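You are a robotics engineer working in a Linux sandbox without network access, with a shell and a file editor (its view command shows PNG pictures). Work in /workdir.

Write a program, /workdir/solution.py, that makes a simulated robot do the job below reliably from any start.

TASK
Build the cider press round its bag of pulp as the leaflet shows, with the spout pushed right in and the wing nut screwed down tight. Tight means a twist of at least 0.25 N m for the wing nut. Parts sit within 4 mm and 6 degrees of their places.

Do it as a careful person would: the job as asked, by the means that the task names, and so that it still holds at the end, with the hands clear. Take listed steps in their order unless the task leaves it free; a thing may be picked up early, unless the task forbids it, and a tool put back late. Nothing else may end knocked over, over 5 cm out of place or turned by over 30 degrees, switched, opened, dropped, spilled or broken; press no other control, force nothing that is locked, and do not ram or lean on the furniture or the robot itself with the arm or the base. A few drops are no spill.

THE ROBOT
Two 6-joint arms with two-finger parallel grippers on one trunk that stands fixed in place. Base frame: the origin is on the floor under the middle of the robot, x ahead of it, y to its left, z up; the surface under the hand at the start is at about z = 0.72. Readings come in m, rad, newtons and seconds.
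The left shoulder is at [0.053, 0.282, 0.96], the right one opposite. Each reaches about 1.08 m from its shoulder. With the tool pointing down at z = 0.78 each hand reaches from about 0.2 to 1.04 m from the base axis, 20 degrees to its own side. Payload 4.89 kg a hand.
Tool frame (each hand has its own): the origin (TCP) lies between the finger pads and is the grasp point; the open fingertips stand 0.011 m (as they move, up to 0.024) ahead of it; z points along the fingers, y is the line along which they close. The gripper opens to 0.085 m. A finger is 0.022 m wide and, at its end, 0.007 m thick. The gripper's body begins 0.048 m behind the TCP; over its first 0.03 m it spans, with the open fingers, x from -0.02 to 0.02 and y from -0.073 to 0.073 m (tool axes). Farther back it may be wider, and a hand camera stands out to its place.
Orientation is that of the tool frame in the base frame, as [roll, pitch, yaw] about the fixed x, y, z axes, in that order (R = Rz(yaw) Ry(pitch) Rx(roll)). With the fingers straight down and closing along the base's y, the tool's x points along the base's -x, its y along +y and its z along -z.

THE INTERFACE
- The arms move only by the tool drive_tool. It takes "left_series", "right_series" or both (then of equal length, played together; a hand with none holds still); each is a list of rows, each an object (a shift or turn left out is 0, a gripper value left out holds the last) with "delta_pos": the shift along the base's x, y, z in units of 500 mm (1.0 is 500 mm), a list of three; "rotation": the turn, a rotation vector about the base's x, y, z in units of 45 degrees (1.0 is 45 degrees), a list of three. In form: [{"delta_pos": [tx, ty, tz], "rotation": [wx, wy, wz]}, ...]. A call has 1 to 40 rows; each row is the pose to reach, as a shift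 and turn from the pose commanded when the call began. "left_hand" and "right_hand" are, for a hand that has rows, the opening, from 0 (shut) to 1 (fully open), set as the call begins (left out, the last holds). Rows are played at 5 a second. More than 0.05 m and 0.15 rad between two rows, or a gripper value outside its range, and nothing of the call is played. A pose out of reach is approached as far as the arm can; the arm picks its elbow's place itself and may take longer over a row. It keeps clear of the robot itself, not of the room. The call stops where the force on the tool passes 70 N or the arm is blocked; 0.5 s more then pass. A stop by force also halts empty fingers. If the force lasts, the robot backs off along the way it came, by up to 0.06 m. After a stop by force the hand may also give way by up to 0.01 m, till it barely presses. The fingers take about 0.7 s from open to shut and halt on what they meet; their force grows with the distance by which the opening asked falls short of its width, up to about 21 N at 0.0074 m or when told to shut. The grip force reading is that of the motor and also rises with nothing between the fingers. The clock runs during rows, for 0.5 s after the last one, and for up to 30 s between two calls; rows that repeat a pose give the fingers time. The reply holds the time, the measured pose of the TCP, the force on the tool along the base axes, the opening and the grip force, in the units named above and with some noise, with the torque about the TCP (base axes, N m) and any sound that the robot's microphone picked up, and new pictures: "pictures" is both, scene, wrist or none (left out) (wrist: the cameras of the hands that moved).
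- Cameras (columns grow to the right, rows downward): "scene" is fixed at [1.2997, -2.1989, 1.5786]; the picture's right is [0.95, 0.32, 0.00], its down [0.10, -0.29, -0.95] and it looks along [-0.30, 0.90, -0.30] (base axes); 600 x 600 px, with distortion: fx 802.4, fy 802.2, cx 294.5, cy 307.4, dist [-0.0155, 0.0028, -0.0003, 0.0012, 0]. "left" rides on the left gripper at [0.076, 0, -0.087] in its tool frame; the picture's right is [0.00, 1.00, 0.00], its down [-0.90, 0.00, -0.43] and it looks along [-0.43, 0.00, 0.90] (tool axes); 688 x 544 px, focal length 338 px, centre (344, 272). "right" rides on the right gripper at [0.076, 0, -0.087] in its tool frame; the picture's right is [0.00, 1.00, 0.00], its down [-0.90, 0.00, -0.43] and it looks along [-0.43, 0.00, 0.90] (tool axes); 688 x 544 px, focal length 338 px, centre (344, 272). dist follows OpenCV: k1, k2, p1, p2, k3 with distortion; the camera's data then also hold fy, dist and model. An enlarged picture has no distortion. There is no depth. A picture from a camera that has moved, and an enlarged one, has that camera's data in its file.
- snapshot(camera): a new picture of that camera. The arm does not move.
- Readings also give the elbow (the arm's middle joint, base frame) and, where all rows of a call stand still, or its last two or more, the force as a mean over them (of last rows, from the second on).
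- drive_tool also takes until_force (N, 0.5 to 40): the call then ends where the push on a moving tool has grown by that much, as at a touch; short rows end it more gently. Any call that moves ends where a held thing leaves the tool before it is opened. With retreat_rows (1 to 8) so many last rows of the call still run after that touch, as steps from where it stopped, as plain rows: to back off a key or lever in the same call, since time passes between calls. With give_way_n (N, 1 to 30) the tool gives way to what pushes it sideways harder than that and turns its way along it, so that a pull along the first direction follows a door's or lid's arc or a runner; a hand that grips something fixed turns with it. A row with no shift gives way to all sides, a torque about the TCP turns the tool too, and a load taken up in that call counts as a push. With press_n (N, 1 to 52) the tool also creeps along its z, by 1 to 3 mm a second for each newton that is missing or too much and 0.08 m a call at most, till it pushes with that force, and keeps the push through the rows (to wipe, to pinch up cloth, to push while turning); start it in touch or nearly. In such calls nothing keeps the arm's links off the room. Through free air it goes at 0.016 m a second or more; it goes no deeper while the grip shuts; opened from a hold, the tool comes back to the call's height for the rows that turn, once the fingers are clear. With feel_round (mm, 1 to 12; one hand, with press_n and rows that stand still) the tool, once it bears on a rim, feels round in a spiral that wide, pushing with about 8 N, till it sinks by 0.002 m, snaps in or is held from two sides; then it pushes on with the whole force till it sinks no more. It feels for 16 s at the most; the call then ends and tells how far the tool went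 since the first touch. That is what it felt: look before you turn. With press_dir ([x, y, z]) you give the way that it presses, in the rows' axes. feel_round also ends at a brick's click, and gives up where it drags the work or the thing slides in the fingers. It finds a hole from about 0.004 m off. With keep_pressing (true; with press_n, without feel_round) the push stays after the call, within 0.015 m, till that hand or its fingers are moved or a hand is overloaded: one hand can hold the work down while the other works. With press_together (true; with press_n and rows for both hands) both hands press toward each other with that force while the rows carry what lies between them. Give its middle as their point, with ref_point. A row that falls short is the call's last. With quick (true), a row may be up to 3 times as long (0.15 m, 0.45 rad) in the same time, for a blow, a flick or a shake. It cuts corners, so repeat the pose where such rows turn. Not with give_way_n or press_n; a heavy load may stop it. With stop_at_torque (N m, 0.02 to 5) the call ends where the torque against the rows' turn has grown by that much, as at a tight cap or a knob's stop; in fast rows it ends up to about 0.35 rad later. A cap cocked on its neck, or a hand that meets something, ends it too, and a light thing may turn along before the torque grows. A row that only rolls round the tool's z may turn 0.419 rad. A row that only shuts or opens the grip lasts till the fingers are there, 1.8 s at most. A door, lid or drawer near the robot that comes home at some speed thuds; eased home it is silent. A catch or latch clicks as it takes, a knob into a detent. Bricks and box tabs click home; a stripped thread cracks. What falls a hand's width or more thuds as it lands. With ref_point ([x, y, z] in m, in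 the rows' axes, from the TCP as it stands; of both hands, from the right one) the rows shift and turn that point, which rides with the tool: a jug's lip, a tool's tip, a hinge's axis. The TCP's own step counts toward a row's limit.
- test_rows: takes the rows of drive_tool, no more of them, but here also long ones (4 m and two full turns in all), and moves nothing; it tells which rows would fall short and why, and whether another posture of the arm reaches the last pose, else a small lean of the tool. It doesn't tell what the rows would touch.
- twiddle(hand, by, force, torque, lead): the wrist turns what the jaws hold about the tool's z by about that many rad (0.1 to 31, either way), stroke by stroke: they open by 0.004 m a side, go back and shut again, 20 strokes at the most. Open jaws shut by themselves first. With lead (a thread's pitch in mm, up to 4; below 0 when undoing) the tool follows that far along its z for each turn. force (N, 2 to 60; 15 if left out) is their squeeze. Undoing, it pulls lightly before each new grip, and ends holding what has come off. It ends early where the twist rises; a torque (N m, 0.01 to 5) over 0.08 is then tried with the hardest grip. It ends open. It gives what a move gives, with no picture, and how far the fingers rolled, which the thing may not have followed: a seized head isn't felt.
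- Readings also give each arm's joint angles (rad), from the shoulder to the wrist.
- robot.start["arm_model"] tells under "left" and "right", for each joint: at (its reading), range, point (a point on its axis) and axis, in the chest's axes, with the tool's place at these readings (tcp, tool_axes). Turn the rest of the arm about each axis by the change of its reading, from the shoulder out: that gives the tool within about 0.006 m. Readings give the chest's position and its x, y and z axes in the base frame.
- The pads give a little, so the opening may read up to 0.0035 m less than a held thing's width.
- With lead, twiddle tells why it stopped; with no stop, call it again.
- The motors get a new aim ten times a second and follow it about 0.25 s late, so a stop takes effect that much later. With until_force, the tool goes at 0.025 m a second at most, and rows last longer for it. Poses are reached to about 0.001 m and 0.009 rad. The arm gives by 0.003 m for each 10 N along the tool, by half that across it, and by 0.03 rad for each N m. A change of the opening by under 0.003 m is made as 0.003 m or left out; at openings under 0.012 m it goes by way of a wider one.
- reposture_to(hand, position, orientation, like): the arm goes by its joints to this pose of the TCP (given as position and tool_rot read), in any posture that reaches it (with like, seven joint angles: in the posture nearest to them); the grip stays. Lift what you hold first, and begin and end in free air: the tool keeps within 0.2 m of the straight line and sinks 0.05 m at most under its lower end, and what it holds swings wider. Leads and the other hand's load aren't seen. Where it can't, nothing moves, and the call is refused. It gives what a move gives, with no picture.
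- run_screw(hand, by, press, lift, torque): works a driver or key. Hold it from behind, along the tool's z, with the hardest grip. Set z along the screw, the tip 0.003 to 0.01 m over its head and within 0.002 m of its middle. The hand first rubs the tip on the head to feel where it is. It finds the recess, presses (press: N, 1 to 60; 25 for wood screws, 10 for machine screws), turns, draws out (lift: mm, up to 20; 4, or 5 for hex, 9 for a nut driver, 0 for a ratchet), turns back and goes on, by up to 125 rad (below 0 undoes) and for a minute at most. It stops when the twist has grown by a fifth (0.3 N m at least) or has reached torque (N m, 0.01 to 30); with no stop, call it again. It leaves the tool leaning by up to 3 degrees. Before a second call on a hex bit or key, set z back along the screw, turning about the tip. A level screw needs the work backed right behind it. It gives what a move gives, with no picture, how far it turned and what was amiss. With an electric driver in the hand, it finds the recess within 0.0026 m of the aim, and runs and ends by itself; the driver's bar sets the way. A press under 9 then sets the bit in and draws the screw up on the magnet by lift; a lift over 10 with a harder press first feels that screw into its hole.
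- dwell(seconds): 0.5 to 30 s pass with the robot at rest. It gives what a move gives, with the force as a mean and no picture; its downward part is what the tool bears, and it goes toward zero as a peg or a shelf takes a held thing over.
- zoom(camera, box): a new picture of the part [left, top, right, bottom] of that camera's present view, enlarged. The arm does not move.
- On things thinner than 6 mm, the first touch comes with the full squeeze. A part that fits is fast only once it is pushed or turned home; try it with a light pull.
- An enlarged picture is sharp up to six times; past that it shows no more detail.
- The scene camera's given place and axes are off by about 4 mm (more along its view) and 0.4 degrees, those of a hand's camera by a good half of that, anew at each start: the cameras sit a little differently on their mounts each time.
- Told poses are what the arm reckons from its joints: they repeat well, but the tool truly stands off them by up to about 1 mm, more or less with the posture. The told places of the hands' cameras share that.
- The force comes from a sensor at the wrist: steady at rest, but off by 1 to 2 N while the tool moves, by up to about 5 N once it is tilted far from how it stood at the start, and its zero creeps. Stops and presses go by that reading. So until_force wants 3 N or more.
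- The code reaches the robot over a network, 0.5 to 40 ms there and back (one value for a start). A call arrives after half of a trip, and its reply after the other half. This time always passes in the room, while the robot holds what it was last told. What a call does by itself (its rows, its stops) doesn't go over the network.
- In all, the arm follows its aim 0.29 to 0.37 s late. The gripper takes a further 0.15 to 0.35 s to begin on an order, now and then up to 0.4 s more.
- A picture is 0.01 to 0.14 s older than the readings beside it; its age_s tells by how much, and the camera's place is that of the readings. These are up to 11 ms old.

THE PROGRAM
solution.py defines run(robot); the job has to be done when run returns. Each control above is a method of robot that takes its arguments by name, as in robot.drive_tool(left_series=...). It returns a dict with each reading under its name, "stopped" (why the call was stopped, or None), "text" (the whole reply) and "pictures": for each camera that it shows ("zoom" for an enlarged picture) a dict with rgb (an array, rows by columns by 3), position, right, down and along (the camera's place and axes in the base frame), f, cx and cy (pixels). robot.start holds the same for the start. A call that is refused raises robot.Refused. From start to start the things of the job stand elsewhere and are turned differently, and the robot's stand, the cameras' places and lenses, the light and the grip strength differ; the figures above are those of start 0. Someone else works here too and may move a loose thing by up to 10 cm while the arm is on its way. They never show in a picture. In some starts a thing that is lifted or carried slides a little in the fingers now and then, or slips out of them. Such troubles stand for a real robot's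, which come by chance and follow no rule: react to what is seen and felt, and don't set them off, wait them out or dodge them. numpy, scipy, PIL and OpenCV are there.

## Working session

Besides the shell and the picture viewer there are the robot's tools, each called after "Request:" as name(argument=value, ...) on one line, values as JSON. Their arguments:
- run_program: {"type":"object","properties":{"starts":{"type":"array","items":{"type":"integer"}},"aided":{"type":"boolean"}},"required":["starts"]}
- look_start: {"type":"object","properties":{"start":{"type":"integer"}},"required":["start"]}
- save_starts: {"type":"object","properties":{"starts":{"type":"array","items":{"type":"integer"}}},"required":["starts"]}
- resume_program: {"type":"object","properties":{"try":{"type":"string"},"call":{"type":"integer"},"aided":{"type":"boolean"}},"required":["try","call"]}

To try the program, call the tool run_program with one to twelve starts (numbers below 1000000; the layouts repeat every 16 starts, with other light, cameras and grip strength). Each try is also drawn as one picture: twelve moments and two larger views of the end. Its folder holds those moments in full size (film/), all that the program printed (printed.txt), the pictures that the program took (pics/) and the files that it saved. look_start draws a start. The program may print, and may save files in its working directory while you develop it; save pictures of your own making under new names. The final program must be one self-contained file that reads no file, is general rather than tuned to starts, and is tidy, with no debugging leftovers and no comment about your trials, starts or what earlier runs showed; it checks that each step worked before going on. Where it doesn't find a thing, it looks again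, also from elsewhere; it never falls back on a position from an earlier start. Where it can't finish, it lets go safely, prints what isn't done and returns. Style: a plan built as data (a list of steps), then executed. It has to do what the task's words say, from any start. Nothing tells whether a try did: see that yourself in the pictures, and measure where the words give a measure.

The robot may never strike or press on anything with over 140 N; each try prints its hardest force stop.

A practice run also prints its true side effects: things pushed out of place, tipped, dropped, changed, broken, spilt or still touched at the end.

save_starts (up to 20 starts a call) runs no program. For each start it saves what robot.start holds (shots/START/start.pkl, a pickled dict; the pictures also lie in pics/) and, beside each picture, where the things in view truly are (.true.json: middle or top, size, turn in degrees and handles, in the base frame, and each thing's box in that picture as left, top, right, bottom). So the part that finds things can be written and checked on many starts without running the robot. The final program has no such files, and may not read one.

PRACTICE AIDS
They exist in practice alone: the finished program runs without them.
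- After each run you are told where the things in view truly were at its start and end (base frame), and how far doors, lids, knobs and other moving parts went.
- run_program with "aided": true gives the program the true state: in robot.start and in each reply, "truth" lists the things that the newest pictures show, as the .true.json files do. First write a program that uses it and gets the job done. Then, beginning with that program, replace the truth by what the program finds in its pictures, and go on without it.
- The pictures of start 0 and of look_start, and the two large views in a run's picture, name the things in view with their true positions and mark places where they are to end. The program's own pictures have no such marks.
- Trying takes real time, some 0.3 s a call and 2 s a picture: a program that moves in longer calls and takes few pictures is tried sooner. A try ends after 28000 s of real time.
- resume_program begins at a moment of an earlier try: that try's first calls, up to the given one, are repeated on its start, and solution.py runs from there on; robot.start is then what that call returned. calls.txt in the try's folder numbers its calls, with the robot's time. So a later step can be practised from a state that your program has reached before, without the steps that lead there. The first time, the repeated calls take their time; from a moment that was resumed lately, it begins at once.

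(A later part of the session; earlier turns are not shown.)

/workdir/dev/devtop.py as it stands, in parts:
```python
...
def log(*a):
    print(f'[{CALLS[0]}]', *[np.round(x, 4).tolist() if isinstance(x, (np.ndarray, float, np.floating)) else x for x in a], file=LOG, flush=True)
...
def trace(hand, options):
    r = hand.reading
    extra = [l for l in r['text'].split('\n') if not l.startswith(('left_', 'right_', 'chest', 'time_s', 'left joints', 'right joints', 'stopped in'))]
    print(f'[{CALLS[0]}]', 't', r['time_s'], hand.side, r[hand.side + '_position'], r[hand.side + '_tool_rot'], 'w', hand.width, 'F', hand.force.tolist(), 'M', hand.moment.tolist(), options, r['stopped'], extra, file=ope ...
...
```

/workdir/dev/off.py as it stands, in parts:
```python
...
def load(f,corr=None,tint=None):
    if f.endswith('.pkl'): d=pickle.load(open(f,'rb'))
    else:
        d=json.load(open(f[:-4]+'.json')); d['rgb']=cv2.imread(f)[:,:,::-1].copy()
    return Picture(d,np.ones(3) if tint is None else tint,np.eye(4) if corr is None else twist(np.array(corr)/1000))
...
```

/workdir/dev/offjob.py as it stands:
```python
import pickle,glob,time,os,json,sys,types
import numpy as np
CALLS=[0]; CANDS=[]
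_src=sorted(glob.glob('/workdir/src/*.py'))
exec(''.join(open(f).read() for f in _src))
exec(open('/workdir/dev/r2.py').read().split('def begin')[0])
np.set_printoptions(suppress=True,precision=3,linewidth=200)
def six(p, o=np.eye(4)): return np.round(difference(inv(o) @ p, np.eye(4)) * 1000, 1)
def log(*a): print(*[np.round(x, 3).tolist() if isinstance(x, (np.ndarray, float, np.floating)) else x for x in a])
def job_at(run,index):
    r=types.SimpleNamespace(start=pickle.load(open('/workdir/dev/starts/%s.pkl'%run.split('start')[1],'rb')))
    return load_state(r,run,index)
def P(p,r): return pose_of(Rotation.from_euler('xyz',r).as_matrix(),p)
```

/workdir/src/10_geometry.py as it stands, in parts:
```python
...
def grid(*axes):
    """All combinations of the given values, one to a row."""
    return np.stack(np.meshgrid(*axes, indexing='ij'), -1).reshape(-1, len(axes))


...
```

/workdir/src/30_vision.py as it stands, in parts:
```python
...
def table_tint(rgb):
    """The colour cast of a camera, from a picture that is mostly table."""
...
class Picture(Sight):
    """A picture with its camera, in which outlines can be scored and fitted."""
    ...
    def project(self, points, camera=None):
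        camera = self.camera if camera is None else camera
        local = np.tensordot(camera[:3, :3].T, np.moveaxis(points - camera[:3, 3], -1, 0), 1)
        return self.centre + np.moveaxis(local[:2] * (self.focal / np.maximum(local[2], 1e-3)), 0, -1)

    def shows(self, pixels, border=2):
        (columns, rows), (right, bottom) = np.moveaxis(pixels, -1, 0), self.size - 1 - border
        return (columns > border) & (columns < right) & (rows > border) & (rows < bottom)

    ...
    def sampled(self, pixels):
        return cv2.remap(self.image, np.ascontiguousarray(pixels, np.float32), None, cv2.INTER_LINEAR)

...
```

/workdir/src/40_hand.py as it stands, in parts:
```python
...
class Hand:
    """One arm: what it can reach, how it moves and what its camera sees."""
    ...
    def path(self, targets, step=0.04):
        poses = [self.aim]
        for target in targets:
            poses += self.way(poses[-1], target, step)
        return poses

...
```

```bash
cd /workdir && ls runs/022_start29 | grep -v "^m[0-9]" ; ls runs/022_start29/film; ls shots/29/pics; grep -n "t 1[34][0-9]\.[0-9] left" runs/022_start29/trace.txt | cut -c1-150; head -12 runs/022_start29/trace.txt | cut -c1-150
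```

```text
calls.txt
film
film.png
log.txt
marks.pkl
pics
printed.txt
solution.py
states.pkl
steps.txt
trace.txt
00_0s.png
01_42s.png
02_81s.png
03_123s.png
04_183s.png
05_267s.png
06_386s.png
07_531s.png
08_734s.png
09_862s.png
10_1015s.png
11_1177s.png
000_left.json
000_left.png
000_left.true.json
000_right.json
000_right.png
000_right.true.json
000_scene.json
000_scene.png
000_scene.true.json
35:[66] t 135.7 left [0.58, 0.2, 1.2199] [-3.14, 0.002, -3.14] w 0.0852 F [0.04, -0.8, 0.08] M [-0.01, -0.04, -0.01] {'left_hand': 1.0} None []
36:[69] t 141.7 left [0.3843, 0.5366, 1.2006] [-3.136, 0.009, -3.14] w 0.0852 F [-2.4, -2.73, 4.27] M [0.09, 0.01, -0.02] {} stopped in row 13 (left h
37:[70] t 142.8 left [0.3845, 0.5366, 1.2006] [-3.136, 0.009, -3.138] w 0.0852 F [-0.12, -1.19, 0.14] M [0.07, 0.02, 0.0] {} None ['stops so far: 1, t
[1] t 3.9 left [0.3813, 0.5387, 1.1983] [3.133, -0.005, 3.124] w 0.0821 F [7.73, -19.01, -3.78] M [0.66, 0.31, -0.5] {} None []
[2] t 8.7 right [0.45, -0.3, 1.2703] [3.14, 0.0, 1.567] w 0.0852 F [-0.48, -0.54, 0.28] M [0.15, -0.05, 0.01] {'right_hand': 1.0} None []
[4] t 13.8 right [0.5804, -0.33, 1.22] [-3.138, -0.003, 3.141] w 0.0852 F [-0.69, -0.43, -0.11] M [0.03, -0.12, -0.01] {'right_hand': 1.0} None []
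[7] t 18.6 right [0.6533, -0.2105, 1.0388] [3.059, -0.051, 1.398] w 0.0852 F [-0.72, -0.61, 0.16] M [0.13, -0.13, 0.0] {'right_hand': 1.0} None []
[9] t 21.9 right [0.6259, -0.2869, 1.0241] [2.714, -0.024, 2.497] w 0.0852 F [-1.4, 0.8, 0.9] M [-0.12, -0.12, -0.12] {'right_hand': 1.0} None []
[11] t 24.5 right [0.5801, -0.3297, 1.2201] [3.137, 0.002, -3.14] w 0.0852 F [-0.88, -0.87, 0.48] M [0.1, -0.02, 0.0] {'right_hand': 1.0} None []
[14] t 26.1 left [0.3812, 0.5388, 1.1983] [3.133, -0.007, 3.124] w 0.0821 F [9.1, -24.05, -5.32] M [0.62, 0.37, -0.5] {} None []
[15] t 27.1 right [0.5801, -0.3297, 1.2202] [3.137, 0.002, -3.14] w 0.0852 F [-0.17, -0.64, 0.05] M [0.07, -0.01, 0.0] {} None []
[16] t 29.7 right [0.7067, -0.2385, 1.0401] [3.138, 0.105, -2.864] w 0.0852 F [-0.65, -0.31, -0.29] M [0.09, -0.19, -0.01] {'right_hand': 1.0} None []
[18] t 34.7 right [0.6947, -0.2503, 1.0395] [3.056, -0.049, 1.318] w 0.0852 F [-1.0, -0.58, 0.35] M [0.09, -0.17, 0.0] {'right_hand': 1.0} None []
[20] t 38.0 right [0.6615, -0.3241, 1.0243] [2.712, -0.019, 2.424] w 0.0852 F [-1.2, 0.9, 1.6] M [-0.16, -0.07, -0.13] {'right_hand': 1.0} None []
[22] t 41.6 right [0.7455, -0.187, 1.0361] [-3.007, -0.112, -2.772] w 0.0852 F [-0.41, -1.38, 0.05] M [0.15, -0.1, 0.01] {'right_hand': 1.0} None []
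```

View /workdir/runs/022_start29/film.png

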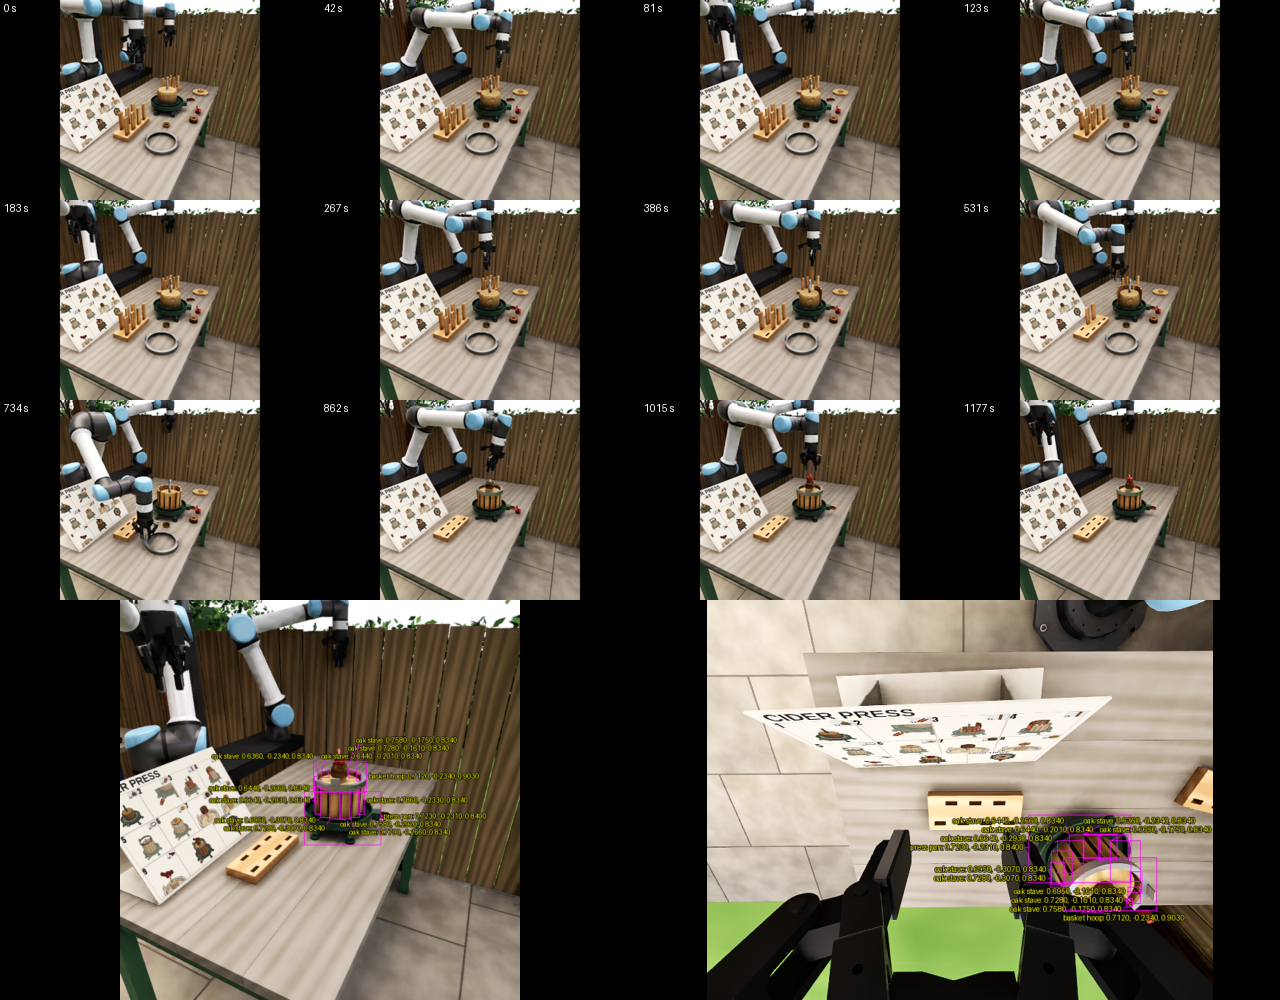

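```bash
cd /workdir && cat > /tmp/a.py <<'E'
import glob,re,numpy as np
for R in sorted(glob.glob('/workdir/runs/0[12][0-9]_*')):
    try: L=open(R+'/trace.txt').read().split('\n')
    except: continue
    mx=0; ymax=-9; n=0
    for l in L:
        m=re.match(r'\[(\d+)\] t \S+ (\w+) \[(.*?)\] \[(.*?)\] w (\S+) F \[(.*?)\]',l)
        if not m: continue
        p=np.array(eval('['+m[3]+']')); F=np.array(eval('['+m[6]+']'))
        if p[2]>1.1: mx=max(mx,np.linalg.norm(F[:2]))
    print(R[-11:],round(mx,1),end=' | ')
E
python /tmp/a.py; python - <<'E'
import cv2,numpy as np
ims=[]
for s in (13,12,15,4,2,7):
    a=cv2.imread(f'/workdir/shots/{s}/pics/000_left.png'); 
    ims.append(cv2.resize(a,(430,340),interpolation=cv2.INTER_AREA))
cv2.imwrite('/workdir/pics/m1.png',np.vstack([np.hstack(ims[:3]),np.hstack(ims[3:])]))
E
```

```text
/010_start0 0.9 | /011_start0 1.3 | /012_start0 0.5 | /013_start0 0.8 | /014_start0 1.0 | /015_start0 1.2 | /016_start1 1.0 | 016_start15 0.8 | /016_start2 1.3 | /016_start3 1.1 | 017_start15 0.6 | 017_start17 0.5 | /017_start5 0.8 | /017_start8 0.5 | 018_start15 0.8 | /018_start3 1.2 | /018_start6 1.2 | /018_start7 1.2 | 019_start20 1.2 | 019_start21 1.2 | 019_start22 1.2 | 019_start25 1.5 | 019_start26 1.3 | 019_start27 2.8 | 019_start28 1.3 | 019_start31 1.4 | 020_start20 0.9 | 021_start20 1.0 | 022_start21 1.1 | 022_start22 1.5 | 022_start24 1.6 | 022_start28 1.3 | 022_start29 25.7 | 022_start30 1.4 | 022_start31 1.3 | 
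```

View /workdir/pics/m1.png

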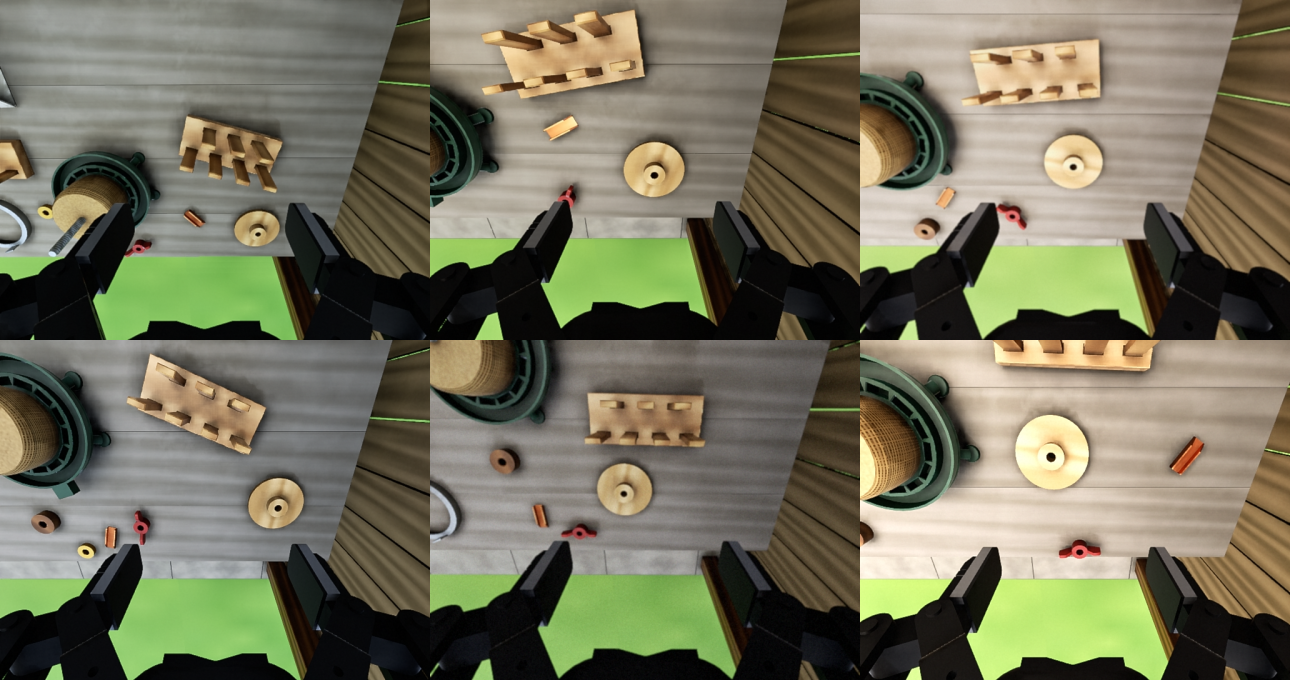

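```bash
cd /workdir && cat > dev/f1.py <<'E'
import sys; sys.path.insert(0,'/workdir/dev')
from offjob import *
LEAF=pickle.load(open('/workdir/dev/leaf.pkl','rb'))
tiles=[]
for l in range(16):
    st=pickle.load(open(f'/workdir/shots/{l}/start.pkl','rb'))
    d=st['pictures']['left']; p=Picture(d,table_tint(d['rgb']))
    ys=np.arange(0.3,0.85,0.002); xs=np.arange(0.3,1.15,0.002)
    pts=grid(xs,ys,[0.72]).reshape(len(xs),len(ys),3); px=p.project(pts); im=p.sampled(px)
    hsv=cv2.cvtColor(im,cv2.COLOR_RGB2HSV); grey=(hsv[...,1]<0.25)&(hsv[...,2]>60)
    ok=p.shows(px)
    e=[]
    for i in range(len(xs)):
        if 0.45<xs[i]<0.8 and grey[i].any():
            j=np.flatnonzero(grey[i]).max()
            if j+3<len(ys) and ok[i,j+3]: e.append((xs[i],ys[j]))
    e=np.array(e)
    m=Hand(types.SimpleNamespace(start=st),'left')
    print(l,'edge y',np.round(np.quantile(e[:,1],[.25,.5,.75]),3) if len(e) else None,'leaflet',LEAF[l][:2,3].round(3),'start tool',np.round(st['left_position'],2),'base',m.base.round(3))
E
python dev/f1.py
```

```text
0 edge y [0.552 0.552 0.552] leaflet [ 0.395 -0.471] start tool [0.5  0.26 1.12] base [0.06 0.42 0.96]
1 edge y [0.49 0.49 0.49] leaflet [ 0.378 -0.538] start tool [0.57 0.18 1.1 ] base [0.06 0.42 0.96]
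2 edge y [0.552 0.552 0.552] leaflet [ 0.415 -0.395] start tool [0.61 0.2  1.13] base [0.06 0.42 0.96]
3 edge y [0.5 0.5 0.5] leaflet [ 0.361 -0.521] start tool [0.66 0.2  1.04] base [0.06 0.42 0.96]
4 edge y [0.498 0.498 0.498] leaflet [ 0.374 -0.553] start tool [0.53 0.18 1.11] base [0.06 0.42 0.96]
5 edge y [0.498 0.498 0.498] leaflet [ 0.359 -0.562] start tool [0.55 0.12 1.04] base [0.06 0.42 0.96]
6 edge y [0.496 0.496 0.496] leaflet [ 0.338 -0.529] start tool [0.54 0.14 1.1 ] base [0.06 0.42 0.96]
7 edge y [0.498 0.498 0.498] leaflet [ 0.383 -0.518] start tool [0.61 0.15 1.04] base [0.06 0.42 0.96]
8 edge y [0.552 0.552 0.554] leaflet [ 0.416 -0.507] start tool [0.57 0.29 1.07] base [0.06 0.42 0.96]
9 edge y [0.498 0.498 0.498] leaflet [ 0.38  -0.543] start tool [0.67 0.29 1.05] base [0.06 0.42 0.96]
10 edge y [0.596 0.596 0.598] leaflet [ 0.423 -0.455] start tool [0.61 0.35 1.13] base [0.06 0.42 0.96]
11 edge y [0.65 0.65 0.65] leaflet [ 0.418 -0.412] start tool [0.56 0.47 1.06] base [0.06 0.42 0.96]
12 edge y [0.544 0.544 0.544] leaflet [ 0.427 -0.496] start tool [0.64 0.32 1.06] base [0.06 0.42 0.96]
13 edge y [0.448 0.45  0.45 ] leaflet [ 0.469 -0.565] start tool [0.47 0.09 1.14] base [0.06 0.42 0.96]
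14 edge y [0.55 0.55 0.55] leaflet [ 0.43  -0.508] start tool [0.6  0.28 1.14] base [0.06 0.42 0.96]
15 edge y [0.498 0.498 0.498] leaflet [ 0.521 -0.557] start tool [0.64 0.21 1.09] base [0.06 0.42 0.96]
```

```bash
cd /workdir && cat dev/show.py; ls runs/022_start24/pics | head -40 | tr '\n' ' '; ls runs/022_start24/m0[3-5]*
```

```text
import sys,glob,cv2,numpy as np
run,n,sc=sys.argv[1],int(sys.argv[2]),float(sys.argv[3])
R=sorted(glob.glob(f'/workdir/runs/{run}*'),key=len)[0]
fs=[f for p in sys.argv[4:] for f in sorted(glob.glob(f'{R}/{p}'))]
ims=[cv2.resize(cv2.imread(f),(688,544)) for f in fs]
for i,f in zip(ims,fs): cv2.putText(i,f.split('/')[-1][:-4],(8,30),0,1,(0,255,255),2)
while len(ims)%n: ims.append(ims[0]*0)
W=np.vstack([np.hstack(ims[i:i+n]) for i in range(0,len(ims),n)])
cv2.imwrite('/workdir/pics/m1.png',cv2.resize(W,None,fx=sc,fy=sc,interpolation=cv2.INTER_AREA)); print(len(fs),W.shape)
000_left.json 000_left.png 000_right.json 000_right.png 000_scene.json 000_scene.png 004_right.json 004_right.png 006_right.json 006_right.png 009_right.json 009_right.png 010_zoom.json 010_zoom.png 012_zoom.json 012_zoom.png 015_zoom.json 015_zoom.png 017_zoom.json 017_zoom.png 020_zoom.json 020_zoom.png 022_zoom.json 022_zoom.png 028_zoom.json 028_zoom.png 030_zoom.json 030_zoom.png 033_zoom.json 033_zoom.png 035_zoom.json 035_zoom.png 038_zoom.json 038_zoom.png 042_right.json 042_right.png 043_zoom.json 043_zoom.png 044_zoom.json 044_zoom.png runs/022_start24/m034_rack.jpg
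runs/022_start24/m035_rack.jpg
runs/022_start24/m036_rack.jpg
runs/022_start24/m037_rack.jpg
runs/022_start24/m038_rack.jpg
runs/022_start24/m039_rack.jpg
runs/022_start24/m043_rack.jpg
runs/022_start24/m044_rack.jpg
runs/022_start24/m045_rack.jpg
runs/022_start24/m049_rack.jpg
runs/022_start24/m050_rack.jpg
runs/022_start24/m051_rack.jpg
runs/022_start24/m054_rack.jpg
runs/022_start24/m055_rack.jpg
runs/022_start24/m059_rack.jpg
```

```bash
cd /workdir && python dev/show.py 022_start24 3 0.62 pics/042_right.png m034_rack.jpg m035_rack.jpg m037_rack.jpg m043_rack.jpg m049_rack.jpg
```

```text
6 (1088, 2064, 3)
```

View /workdir/pics/m1.png

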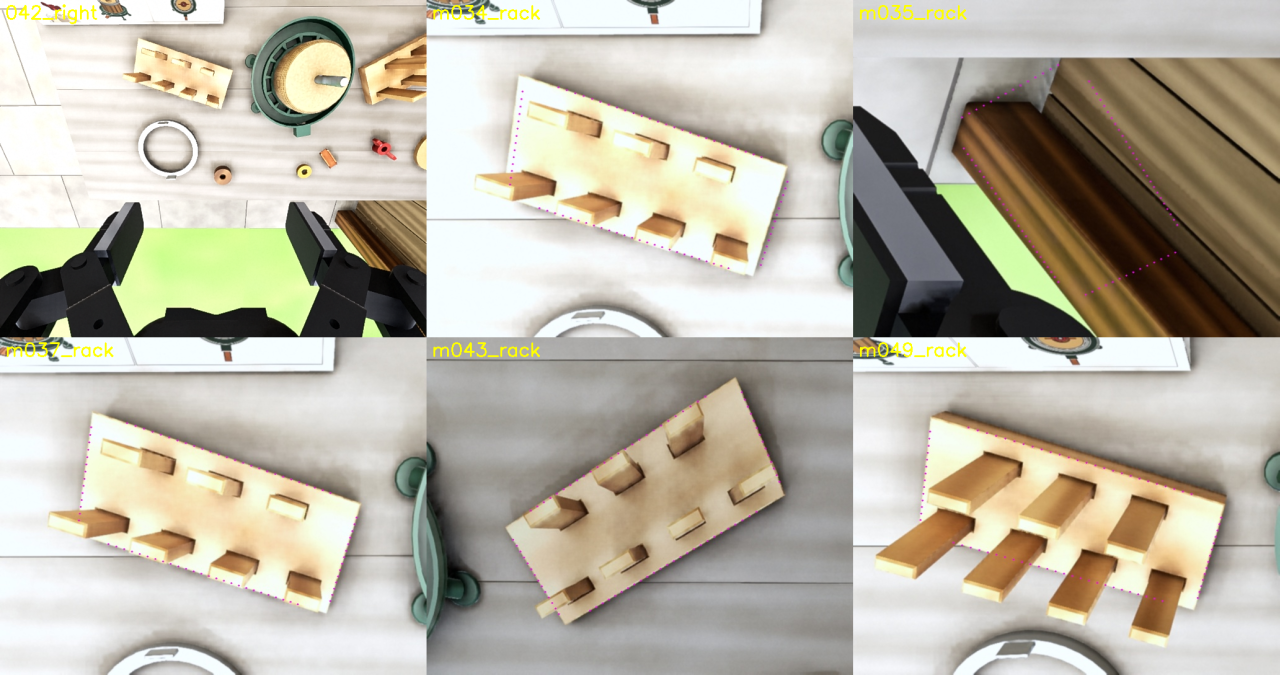

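```bash
cd /workdir && cat > dev/f2.py <<'E'
import sys; sys.path.insert(0,'/workdir/dev')
from offjob import *
rows=[]
for d in sorted(glob.glob('/workdir/shots/*'),key=lambda d:int(d.split('/')[-1])):
    l=int(d.split('/')[-1])
    if l<int(sys.argv[1]): continue
    st=pickle.load(open(d+'/start.pkl','rb')); out=[]
    for s in ('left','right'):
        rgb=st['pictures'][s]['rgb']; t=table_tint(rgb); top=rgb[:280].reshape(-1,3)
        g=cv2.cvtColor(rgb,cv2.COLOR_RGB2GRAY).astype(np.float32); noise=np.median(abs(g-cv2.medianBlur(g,3))[:280])+np.mean(np.minimum(abs(g-cv2.medianBlur(g,3))[:280],6))
        out.append('%3d %2d%% n%.1f'%(np.median(top.mean(1)),100*(top.max(1)>=253).mean(),noise)+(' t%.2f'%(t[0]/t[2])))
    print(l,' / '.join(out),end='\n' if l%2 else '   ||  ')
E
python dev/f2.py 0
```

```text
0  96  0% n0.7 t1.15 / 122  0% n0.6 t1.17   ||  1 102  0% n2.5 t1.25 / 125  0% n0.8 t1.16
2 100  0% n2.2 t1.07 / 144  0% n0.8 t1.17   ||  3 123  0% n0.7 t1.18 / 166  3% n2.5 t1.15
4 113  0% n0.8 t0.99 / 136  0% n1.1 t1.04   ||  5  99  0% n2.0 t1.14 / 153  0% n1.9 t1.12
6 144  3% n2.1 t1.09 / 174  3% n0.8 t1.09   ||  7 162  8% n0.9 t1.23 / 180  2% n0.9 t1.20
8 110  0% n1.9 t1.22 / 133  0% n1.9 t1.31   ||  9 149  1% n0.6 t1.01 / 183  1% n2.1 t1.00
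10 161  5% n2.1 t1.26 / 163  0% n2.1 t1.22   ||  11 124  0% n2.3 t1.16 / 158  0% n0.8 t1.10
12 117  0% n0.5 t1.18 / 142  0% n2.1 t1.20   ||  13 119  0% n0.4 t1.04 / 134  0% n1.9 t1.09
14 112  0% n2.4 t1.21 / 131  0% n2.3 t1.21   ||  15 152  0% n0.6 t1.17 / 156  0% n0.4 t1.14
16 102  0% n0.9 t1.10 / 147  0% n2.0 t1.16   ||  17 146  2% n1.9 t1.17 / 170  0% n2.6 t1.12
18 152  0% n2.0 t1.01 / 161  0% n2.7 t0.97   ||  19 130  1% n0.8 t1.24 / 150  1% n2.2 t1.27
20 121  0% n2.6 t1.26 / 181  8% n2.0 t1.24   ||  21 135  0% n0.4 t1.12 / 132  0% n2.5 t1.21
22 122  0% n2.1 t1.15 / 172  3% n2.6 t1.08   ||  23 165  1% n2.3 t0.98 / 223 15% n2.2 t1.06
24 153  0% n2.3 t1.12 / 216 20% n0.9 t1.06   ||  25 133  1% n2.3 t1.14 / 157  0% n2.4 t1.20
26 143  0% n0.4 t1.18 / 198 22% n0.8 t1.21   ||  27 163  4% n2.0 t1.02 / 178  0% n0.7 t1.08
28 124  0% n2.6 t1.05 / 156  0% n0.9 t1.15   ||  29 148  0% n2.3 t1.21 / 181  3% n0.7 t1.17
30 150  3% n0.4 t0.99 / 153  0% n0.8 t1.00   ||  31 125  0% n0.5 t1.12 / 183 19% n2.1 t1.18
```

Request:
save_starts(starts=[32,33,34,35,36,37,38,39,40,41,42,43,44,45,46,47,48,49,50,51])

```text
shots/32: start.pkl, pics/000_scene.true.json, pics/000_right.true.json, pics/000_left.true.json
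shots/33: start.pkl, pics/000_scene.true.json, pics/000_right.true.json, pics/000_left.true.json
shots/34: start.pkl, pics/000_scene.true.json, pics/000_right.true.json, pics/000_left.true.json
shots/35: start.pkl, pics/000_scene.true.json, pics/000_right.true.json, pics/000_left.true.json
shots/36: start.pkl, pics/000_scene.true.json, pics/000_right.true.json, pics/000_left.true.json
shots/37: start.pkl, pics/000_scene.true.json, pics/000_right.true.json, pics/000_left.true.json
shots/38: start.pkl, pics/000_scene.true.json, pics/000_right.true.json, pics/000_left.true.json
shots/39: start.pkl, pics/000_scene.true.json, pics/000_right.true.json, pics/000_left.true.json
shots/40: start.pkl, pics/000_scene.true.json, pics/000_right.true.json, pics/000_left.true.json
shots/41: start.pkl, pics/000_scene.true.json, pics/000_right.true.json, pics/000_left.true.json
shots/42: start.pkl, pics/000_scene.true.json, pics/000_right.true.json, pics/000_left.true.json
shots/43: start.pkl, pics/000_scene.true.json, pics/000_right.true.json, pics/000_left.true.json
shots/44: start.pkl, pics/000_scene.true.json, pics/000_right.true.json, pics/000_left.true.json
shots/45: start.pkl, pics/000_scene.true.json, pics/000_right.true.json, pics/000_left.true.json
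shots/46: start.pkl, pics/000_scene.true.json, pics/000_right.true.json, pics/000_left.true.json
shots/47: start.pkl, pics/000_scene.true.json, pics/000_right.true.json, pics/000_left.true.json
shots/48: start.pkl, pics/000_scene.true.json, pics/000_right.true.json, pics/000_left.true.json
shots/49: start.pkl, pics/000_scene.true.json, pics/000_right.true.json, pics/000_left.true.json
shots/50: start.pkl, pics/000_scene.true.json, pics/000_right.true.json, pics/000_left.true.json
shots/51: start.pkl, pics/000_scene.true.json, pics/000_right.true.json, pics/000_left.true.json
```

```bash
cd /workdir
python dev/f2.py 32
```

```text
32 103  0% n2.2 t1.13 / 132  0% n2.2 t1.16   ||  33 116  0% n0.5 t1.02 / 165  1% n2.3 t1.00
34 150  2% n2.2 t1.22 / 183  3% n0.6 t1.20   ||  35 105  0% n1.8 t1.09 / 140  0% n2.2 t1.22
36 117  0% n2.1 t0.96 / 170  1% n2.0 t1.02   ||  37 138  0% n0.8 t1.09 / 162  0% n2.2 t1.11
38 172  3% n2.1 t1.13 / 198 13% n2.4 t1.13   ||  39 154  1% n2.1 t1.07 / 181  0% n1.0 t1.05
40 121  0% n2.4 t1.04 / 130  0% n2.6 t1.05   ||  41 130  0% n2.0 t1.12 / 173  1% n2.4 t1.06
42 117  0% n0.5 t1.13 / 147  0% n2.1 t1.16   ||  43 122  0% n2.2 t1.15 / 136  0% n2.3 t0.98
44 137  0% n2.1 t1.16 / 162  0% n2.3 t1.12   ||  45 169  5% n0.6 t1.16 / 181 11% n0.7 t1.16
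46 111  0% n0.5 t1.03 / 138  0% n2.4 t1.04   ||  47 118  0% n0.6 t1.07 / 159  2% n0.7 t1.11
48  97  0% n0.6 t1.22 / 123  0% n2.6 t1.25   ||  49 118  0% n2.8 t1.14 / 134  0% n0.7 t1.14
50 115  0% n2.0 t1.31 / 123  0% n2.0 t1.24   ||  51  83  0% n0.6 t1.64 / 158  3% n2.0 t1.30
```

```bash
cd /workdir && cat dev/off.py; head -20 runs/022_start24/calls.txt | cut -c1-120; python - <<'E'
import cv2,numpy as np
ims=[cv2.resize(cv2.imread(f'/workdir/shots/{s}/pics/000_{c}.png'),(430,340),interpolation=cv2.INTER_AREA) for s,c in ((51,'left'),(23,'right'),(26,'right'))]
cv2.imwrite('/workdir/pics/m1.png',np.hstack(ims))
E
```

```text
import pickle,glob,time,os,json,sys
CALLS=[0]
exec(''.join(open(f).read() for f in sorted(glob.glob('/workdir/src/[1-4]*.py'))))
np.set_printoptions(suppress=True,precision=3,linewidth=200)
def six(p, o=np.eye(4)):
    return np.round(difference(inv(o) @ p, np.eye(4)) * 1000, 1)
def load(f,corr=None,tint=None):
    if f.endswith('.pkl'): d=pickle.load(open(f,'rb'))
    else:
        d=json.load(open(f[:-4]+'.json')); d['rgb']=cv2.imread(f)[:,:,::-1].copy()
    return Picture(d,np.ones(3) if tint is None else tint,np.eye(4) if corr is None else twist(np.array(corr)/1000))
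def drawn(picture,shape,pose):
    im=np.clip(picture.image,0,255).astype(np.uint8)
    for u in picture.project(apply(pose,shape.outline[:,:3])):
        if abs(u).max()<2000: cv2.circle(im,(int(u[0]*16),int(u[1]*16)),16,(255,0,255),-1,cv2.LINE_AA,4)
    return im
def save(ims,n,sc=0.6,fn='/workdir/pics/m1.png'):
    ims=list(ims)
    while len(ims)%n: ims.append(ims[0]*0)
    W=np.vstack([np.hstack(ims[i:i+n]) for i in range(0,len(ims),n)])
    cv2.imwrite(fn,cv2.resize(W,None,fx=sc,fy=sc,interpolation=cv2.INTER_AREA)[:,:,::-1])
def picfile(run,call):
    R=sorted(glob.glob(f'/workdir/runs/{run}*'),key=len)[0]
    calls=[int(l.split()[0]) for l in open(R+'/calls.txt') if l.split()[-1] in('zoom','snapshot')]
    fs=[f for f in sorted(glob.glob(R+'/pics/*.png'),key=lambda f:int(os.path.basename(f).split('_')[0])) if not os.path.basename(f).startswith('000')]
    return fs[calls.index(call)-len(calls)]
def marks(run):
    R=sorted(glob.glob(f'/workdir/runs/{run}*'),key=len)[0]; f=open(R+'/marks.pkl','rb'); out=[]
    while True:
        try: out.append(pickle.load(f))
        except EOFError: return out
def marked(run,m):
    p=load(picfile(run,m['call']),None,m['tint']); p.camera=m['camera']; return p
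1 3.6 s drive_tool
2 7.5 s drive_tool
3 7.5 s snapshot
4 10.6 s drive_tool
5 10.6 s snapshot
6 15.5 s drive_tool
7 15.5 s snapshot
8 15.9 s zoom
9 19.8 s drive_tool
10 19.8 s zoom
11 23.2 s drive_tool
12 23.2 s zoom
13 26.7 s drive_tool
14 26.7 s zoom
15 30.0 s drive_tool
16 30.0 s zoom
17 33.3 s drive_tool
18 33.3 s zoom
19 39.5 s drive_tool
20 44.8 s drive_tool
```

View /workdir/pics/m1.png

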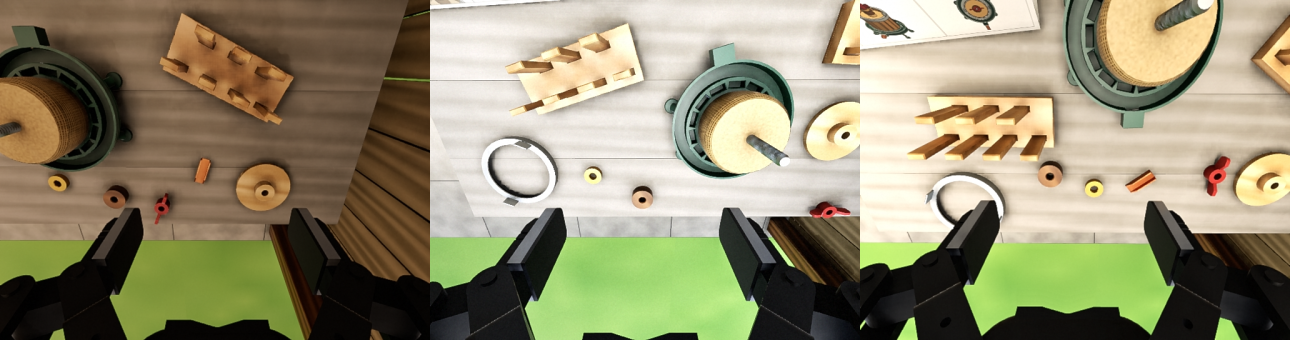

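```bash
cd /workdir && sed -n '/== slip the plate/,/== slip the block/p' runs/022_start28/log.txt | cut -c1-190 | head -32; grep slots runs/022_start24/log.txt; python dev/show.py 022_start29 2 0.8 m054_staves.jpg m088_staves.jpg
```

```text
[317] == slip the plate on the spindle
[317] choice plate 1.107 left [7.1, 0.0, 41.2, 0.0, 550.0, 0.0] [760.0, 336.9, 719.6, 0.0, 0.0, 613.1]
[320] close plate 0.9408 [-0.2, -0.2, -0.0, -0.0, -0.0, 102.8]
[326] fingers plate 0.8553 0.8618 [-1.5, 1.1, 0.5, -0.9, 8.6, -7.0] [-1.5, 1.1, 0.6, -1.1, 9.0, -8.0]
[329] lower plate [0.3, 0.1, 85.3, 1.4, 2.6, 2.7] [-0.9, -0.4, -2.6]
[331] fingers plate 0.8421 0.8421 [-1.7, 1.2, 0.8, -1.3, -25.7, -12.3] [-1.7, 1.2, 0.8, -1.6, -26.0, -13.8]
[334] lower plate [-0.4, -0.7, 88.0, -3.7, -1.5, -4.6] [-0.8, -0.4, -2.3]
[336] fingers plate 0.8092 0.8092 [-1.2, 1.6, 0.9, -1.3, -39.2, -11.8] [-1.2, 1.6, 0.9, -1.5, -40.1, -13.1]
[339] lower plate [-0.2, 0.6, 76.1, 2.8, -1.2, 4.7] [-4.1, -0.2, -2.9]
[341] fingers plate 0.5789 0.8158 [-1.2, 1.3, 0.1, -0.4, -7.2, -2.6] [-1.4, 1.4, 0.2, -1.8, -43.7, -15.1]
[344] lower plate [0.9, 1.0, 71.0, -1.5, 3.4, -3.3] [-1.4, 0.5, -0.9]
[346] fingers plate 0.3947 0.7829 [-1.1, 1.4, 0.4, 0.1, 0.4, 0.7] [-1.5, 1.5, 0.6, -3.8, -185.2, -31.4]
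[349] lower plate [0.9, 0.1, 55.5, -2.4, 0.3, -4.0] [-1.1, 0.5, -2.3]
[351] fingers plate 0.3553 0.7632 [-1.2, 1.3, 0.3, -0.1, 4.8, -0.5] [-1.4, 1.3, 0.4, -3.6, -219.8, -22.9]
[354] lower plate [0.4, 0.3, 87.7, 2.7, -1.6, 1.8] [-3.6, -0.2, -1.8]
[355] SETBACK the plate does not go into its place 
[360] view pan right 0.475 [0.4, 0.1, 0.0, 0.0, 0.0, -0.4]
[363] fingers plate 0.3158 0.7434 [0.7, 1.5, 0.6, 0.2, -23.4, 1.4] [-1.0, 1.6, 1.3, -4.6, -293.2, -26.0]
[366] lower plate [0.3, -0.1, 86.5, -1.1, -4.8, 4.4] [-1.0, -0.1, -2.3]
[368] fingers plate 0.3092 0.75 [0.5, 1.0, 1.2, 0.3, -31.5, 2.2] [-0.9, 1.2, 1.5, -6.6, -334.3, -34.2]
[371] lower plate [0.7, 0.6, 84.9, 2.7, -2.7, 1.1] [-1.3, 0.3, -2.8]
[373] fingers plate 0.1711 0.75 [0.1, 0.5, 0.1, 0.2, -11.2, 1.2] [-1.2, 1.5, 1.6, -6.8, -362.2, -34.3]
[376] lower plate [0.3, 0.9, -1.0, -0.2, 8.6, -5.4] [-1.3, 0.2, -0.6]
[379] confirm plate 0.7566 [1.8, 0.4, -1.2, -0.0, -0.0, -5.5]
[379] == slip the block on the spindle
[186] slots [0.79, 0.73, 0.8, 0.82, 0.96, 0.95, 0.98]
[186] slots [0.12, 0.14, 0.14, 0.0, 0.07, 0.0, 0.07]
[189] slots [0.0, 0.09, 0.04, 0.04, 0.07, 0.0, 0.02]
[189] slots [0.32, 0.41, 0.27, 0.48, 0.64, 0.32, 0.43]
2 (544, 1376, 3)
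```

```bash
cd /workdir && cat > dev/lw.py <<'E'
import sys,glob,re
for a in sys.argv[2:]:
  for R in sorted(glob.glob(f'/workdir/runs/{a}*')):
    o=[]
    for l in open(R+'/log.txt'):
        m=re.match(r'\[\d+\] lower (%s) \[(.*?)\]'%sys.argv[1],l)
        if m: o.append(m[1][:2]+'%.0f'%eval(m[2])[2])
        m=re.match(r'\[\d+\] choice (%s) \S+ (\w+)'%sys.argv[1],l)
        if m: o.append('| '+m[2][0])
    if o: print(R.split('/')[-1],' '.join(o))
E
python dev/lw.py 'plate|block|washer|wing nut|hoop' 016 017 018 019 022; awk -F'[][]' '$2>=327 && $2<=354' runs/022_start28/trace.txt | cut -c1-190 | head -14
```

```text
016_start1 | r ho0 | r pl1 | r bl1 | r wa1 | l wi-5
016_start2 | r ho-1 | r pl-0 | l bl0 | r wa0 | l wi-5
018_start3 | r | r ho-1 | r pl64 pl-1 | l bl1 | r wa0 | r wi-0
018_start7 | r ho-1 | r pl-0 | r bl0 | r wa0 | l wi-0
019_start20 | r ho-1 | r pl0 | r bl0 | r wa0 | l wi-0
019_start21 | r ho-1 | r pl-0 | r bl-0 | l | l | l | l | l
019_start22 | r ho-1 | r pl-0 | r bl0 | r | r wa1
019_start25 | r ho-0 | r pl-0 | r | r bl0 | r wa0 | l wi-0
019_start26 | r ho-0 | l pl0 | l bl0 | l wa1 | l wi-0
019_start27 | r | r ho-0 | l pl58 pl-0 | r bl0 | l | l wa-0 | l wi-1
022_start21 | r ho-1 | r pl-0 | r bl0 | r wa0 | l wi-0
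022_start22 | r ho-1 | r pl-0 | r bl1 | r wa0 | l wi-0
022_start28 | r ho-1 | l pl85 pl88 pl76 pl71 pl56 pl88 pl86 pl85 pl-1 | r bl0 | l wa-0 | l wi-0
022_start29 | r ho-1 | l pl-0 | r bl0 | r wa1 | r wi-0
022_start30 | r ho-0 | l pl-0 | r bl0 | r wa-0 | l wi-0
022_start31 | r ho-2 | r pl-1 | r bl-1 | r wa0 | l wi1 | r wi-0
[327] t 714.8 left [0.6721, -0.1062, 1.0181] [-3.138, -0.544, -1.529] w 0.046 F [-0.9, 0.2, -1.8] M [-0.06, -0.11, 0.05] {} None []
[328] t 715.8 left [0.6724, -0.1065, 1.0091] [-3.138, -0.544, -1.529] w 0.046 F [-0.4, 0.0, -1.8] M [-0.03, -0.05, 0.04] {'until_force': 5.0} None []
[329] t 717.9 left [0.6714, -0.1062, 0.997] [-3.138, -0.544, -1.529] w 0.0456 F [-0.9, -0.4, -2.6] M [-0.04, -0.11, 0.05] {'until_force': 5.0} stopped in row 7 (left hand): the force on the 
[330] t 719.2 left [0.6716, -0.1063, 1.0174] [-3.138, -0.544, -1.529] w 0.0456 F [-0.6, -0.4, -2.8] M [-0.06, -0.08, 0.04] {} None []
[332] t 720.6 left [0.6716, -0.1064, 1.0179] [-3.128, -0.574, -1.546] w 0.0456 F [-0.9, -0.3, -2.2] M [-0.05, -0.13, 0.07] {} None []
[333] t 721.7 left [0.6718, -0.1064, 1.0092] [-3.128, -0.574, -1.546] w 0.0456 F [-0.9, -0.3, -1.7] M [0.01, -0.12, 0.09] {'until_force': 5.0} None []
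[334] t 723.4 left [0.6721, -0.1067, 0.9999] [-3.128, -0.574, -1.546] w 0.0456 F [-0.8, -0.4, -2.3] M [-0.03, -0.11, 0.06] {'until_force': 5.0} stopped in row 6 (left hand): the force on the
[335] t 724.5 left [0.6714, -0.1061, 1.0174] [-3.13, -0.574, -1.545] w 0.0456 F [-0.9, 0.0, -2.7] M [-0.09, -0.13, 0.07] {} None []
[337] t 726.0 left [0.6723, -0.1047, 1.0182] [-3.133, -0.588, -1.535] w 0.0456 F [-0.9, -0.3, -2.5] M [-0.04, -0.13, 0.05] {} None []
[338] t 727.0 left [0.6724, -0.1051, 1.0089] [-3.133, -0.588, -1.535] w 0.0456 F [-0.9, 0.0, -1.8] M [-0.03, -0.12, 0.08] {'until_force': 5.0} None []
[339] t 729.6 left [0.6713, -0.1044, 0.9876] [-3.136, -0.588, -1.532] w 0.0456 F [-4.1, -0.2, -2.9] M [0.01, 0.01, 0.05] {'until_force': 5.0} stopped in row 10 (left hand): the force on the 
[340] t 730.9 left [0.6725, -0.1048, 1.018] [-3.133, -0.588, -1.534] w 0.0456 F [-0.7, -0.4, -2.6] M [-0.05, -0.08, 0.05] {} None []
[342] t 732.3 left [0.6716, -0.1075, 1.0171] [-3.128, -0.595, -1.546] w 0.0456 F [-0.9, -0.1, -1.9] M [-0.03, -0.1, 0.07] {} None []
[343] t 733.4 left [0.6717, -0.1076, 1.0088] [-3.128, -0.595, -1.546] w 0.0456 F [-0.8, -0.3, -1.9] M [-0.02, -0.12, 0.07] {'until_force': 5.0} None []
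```

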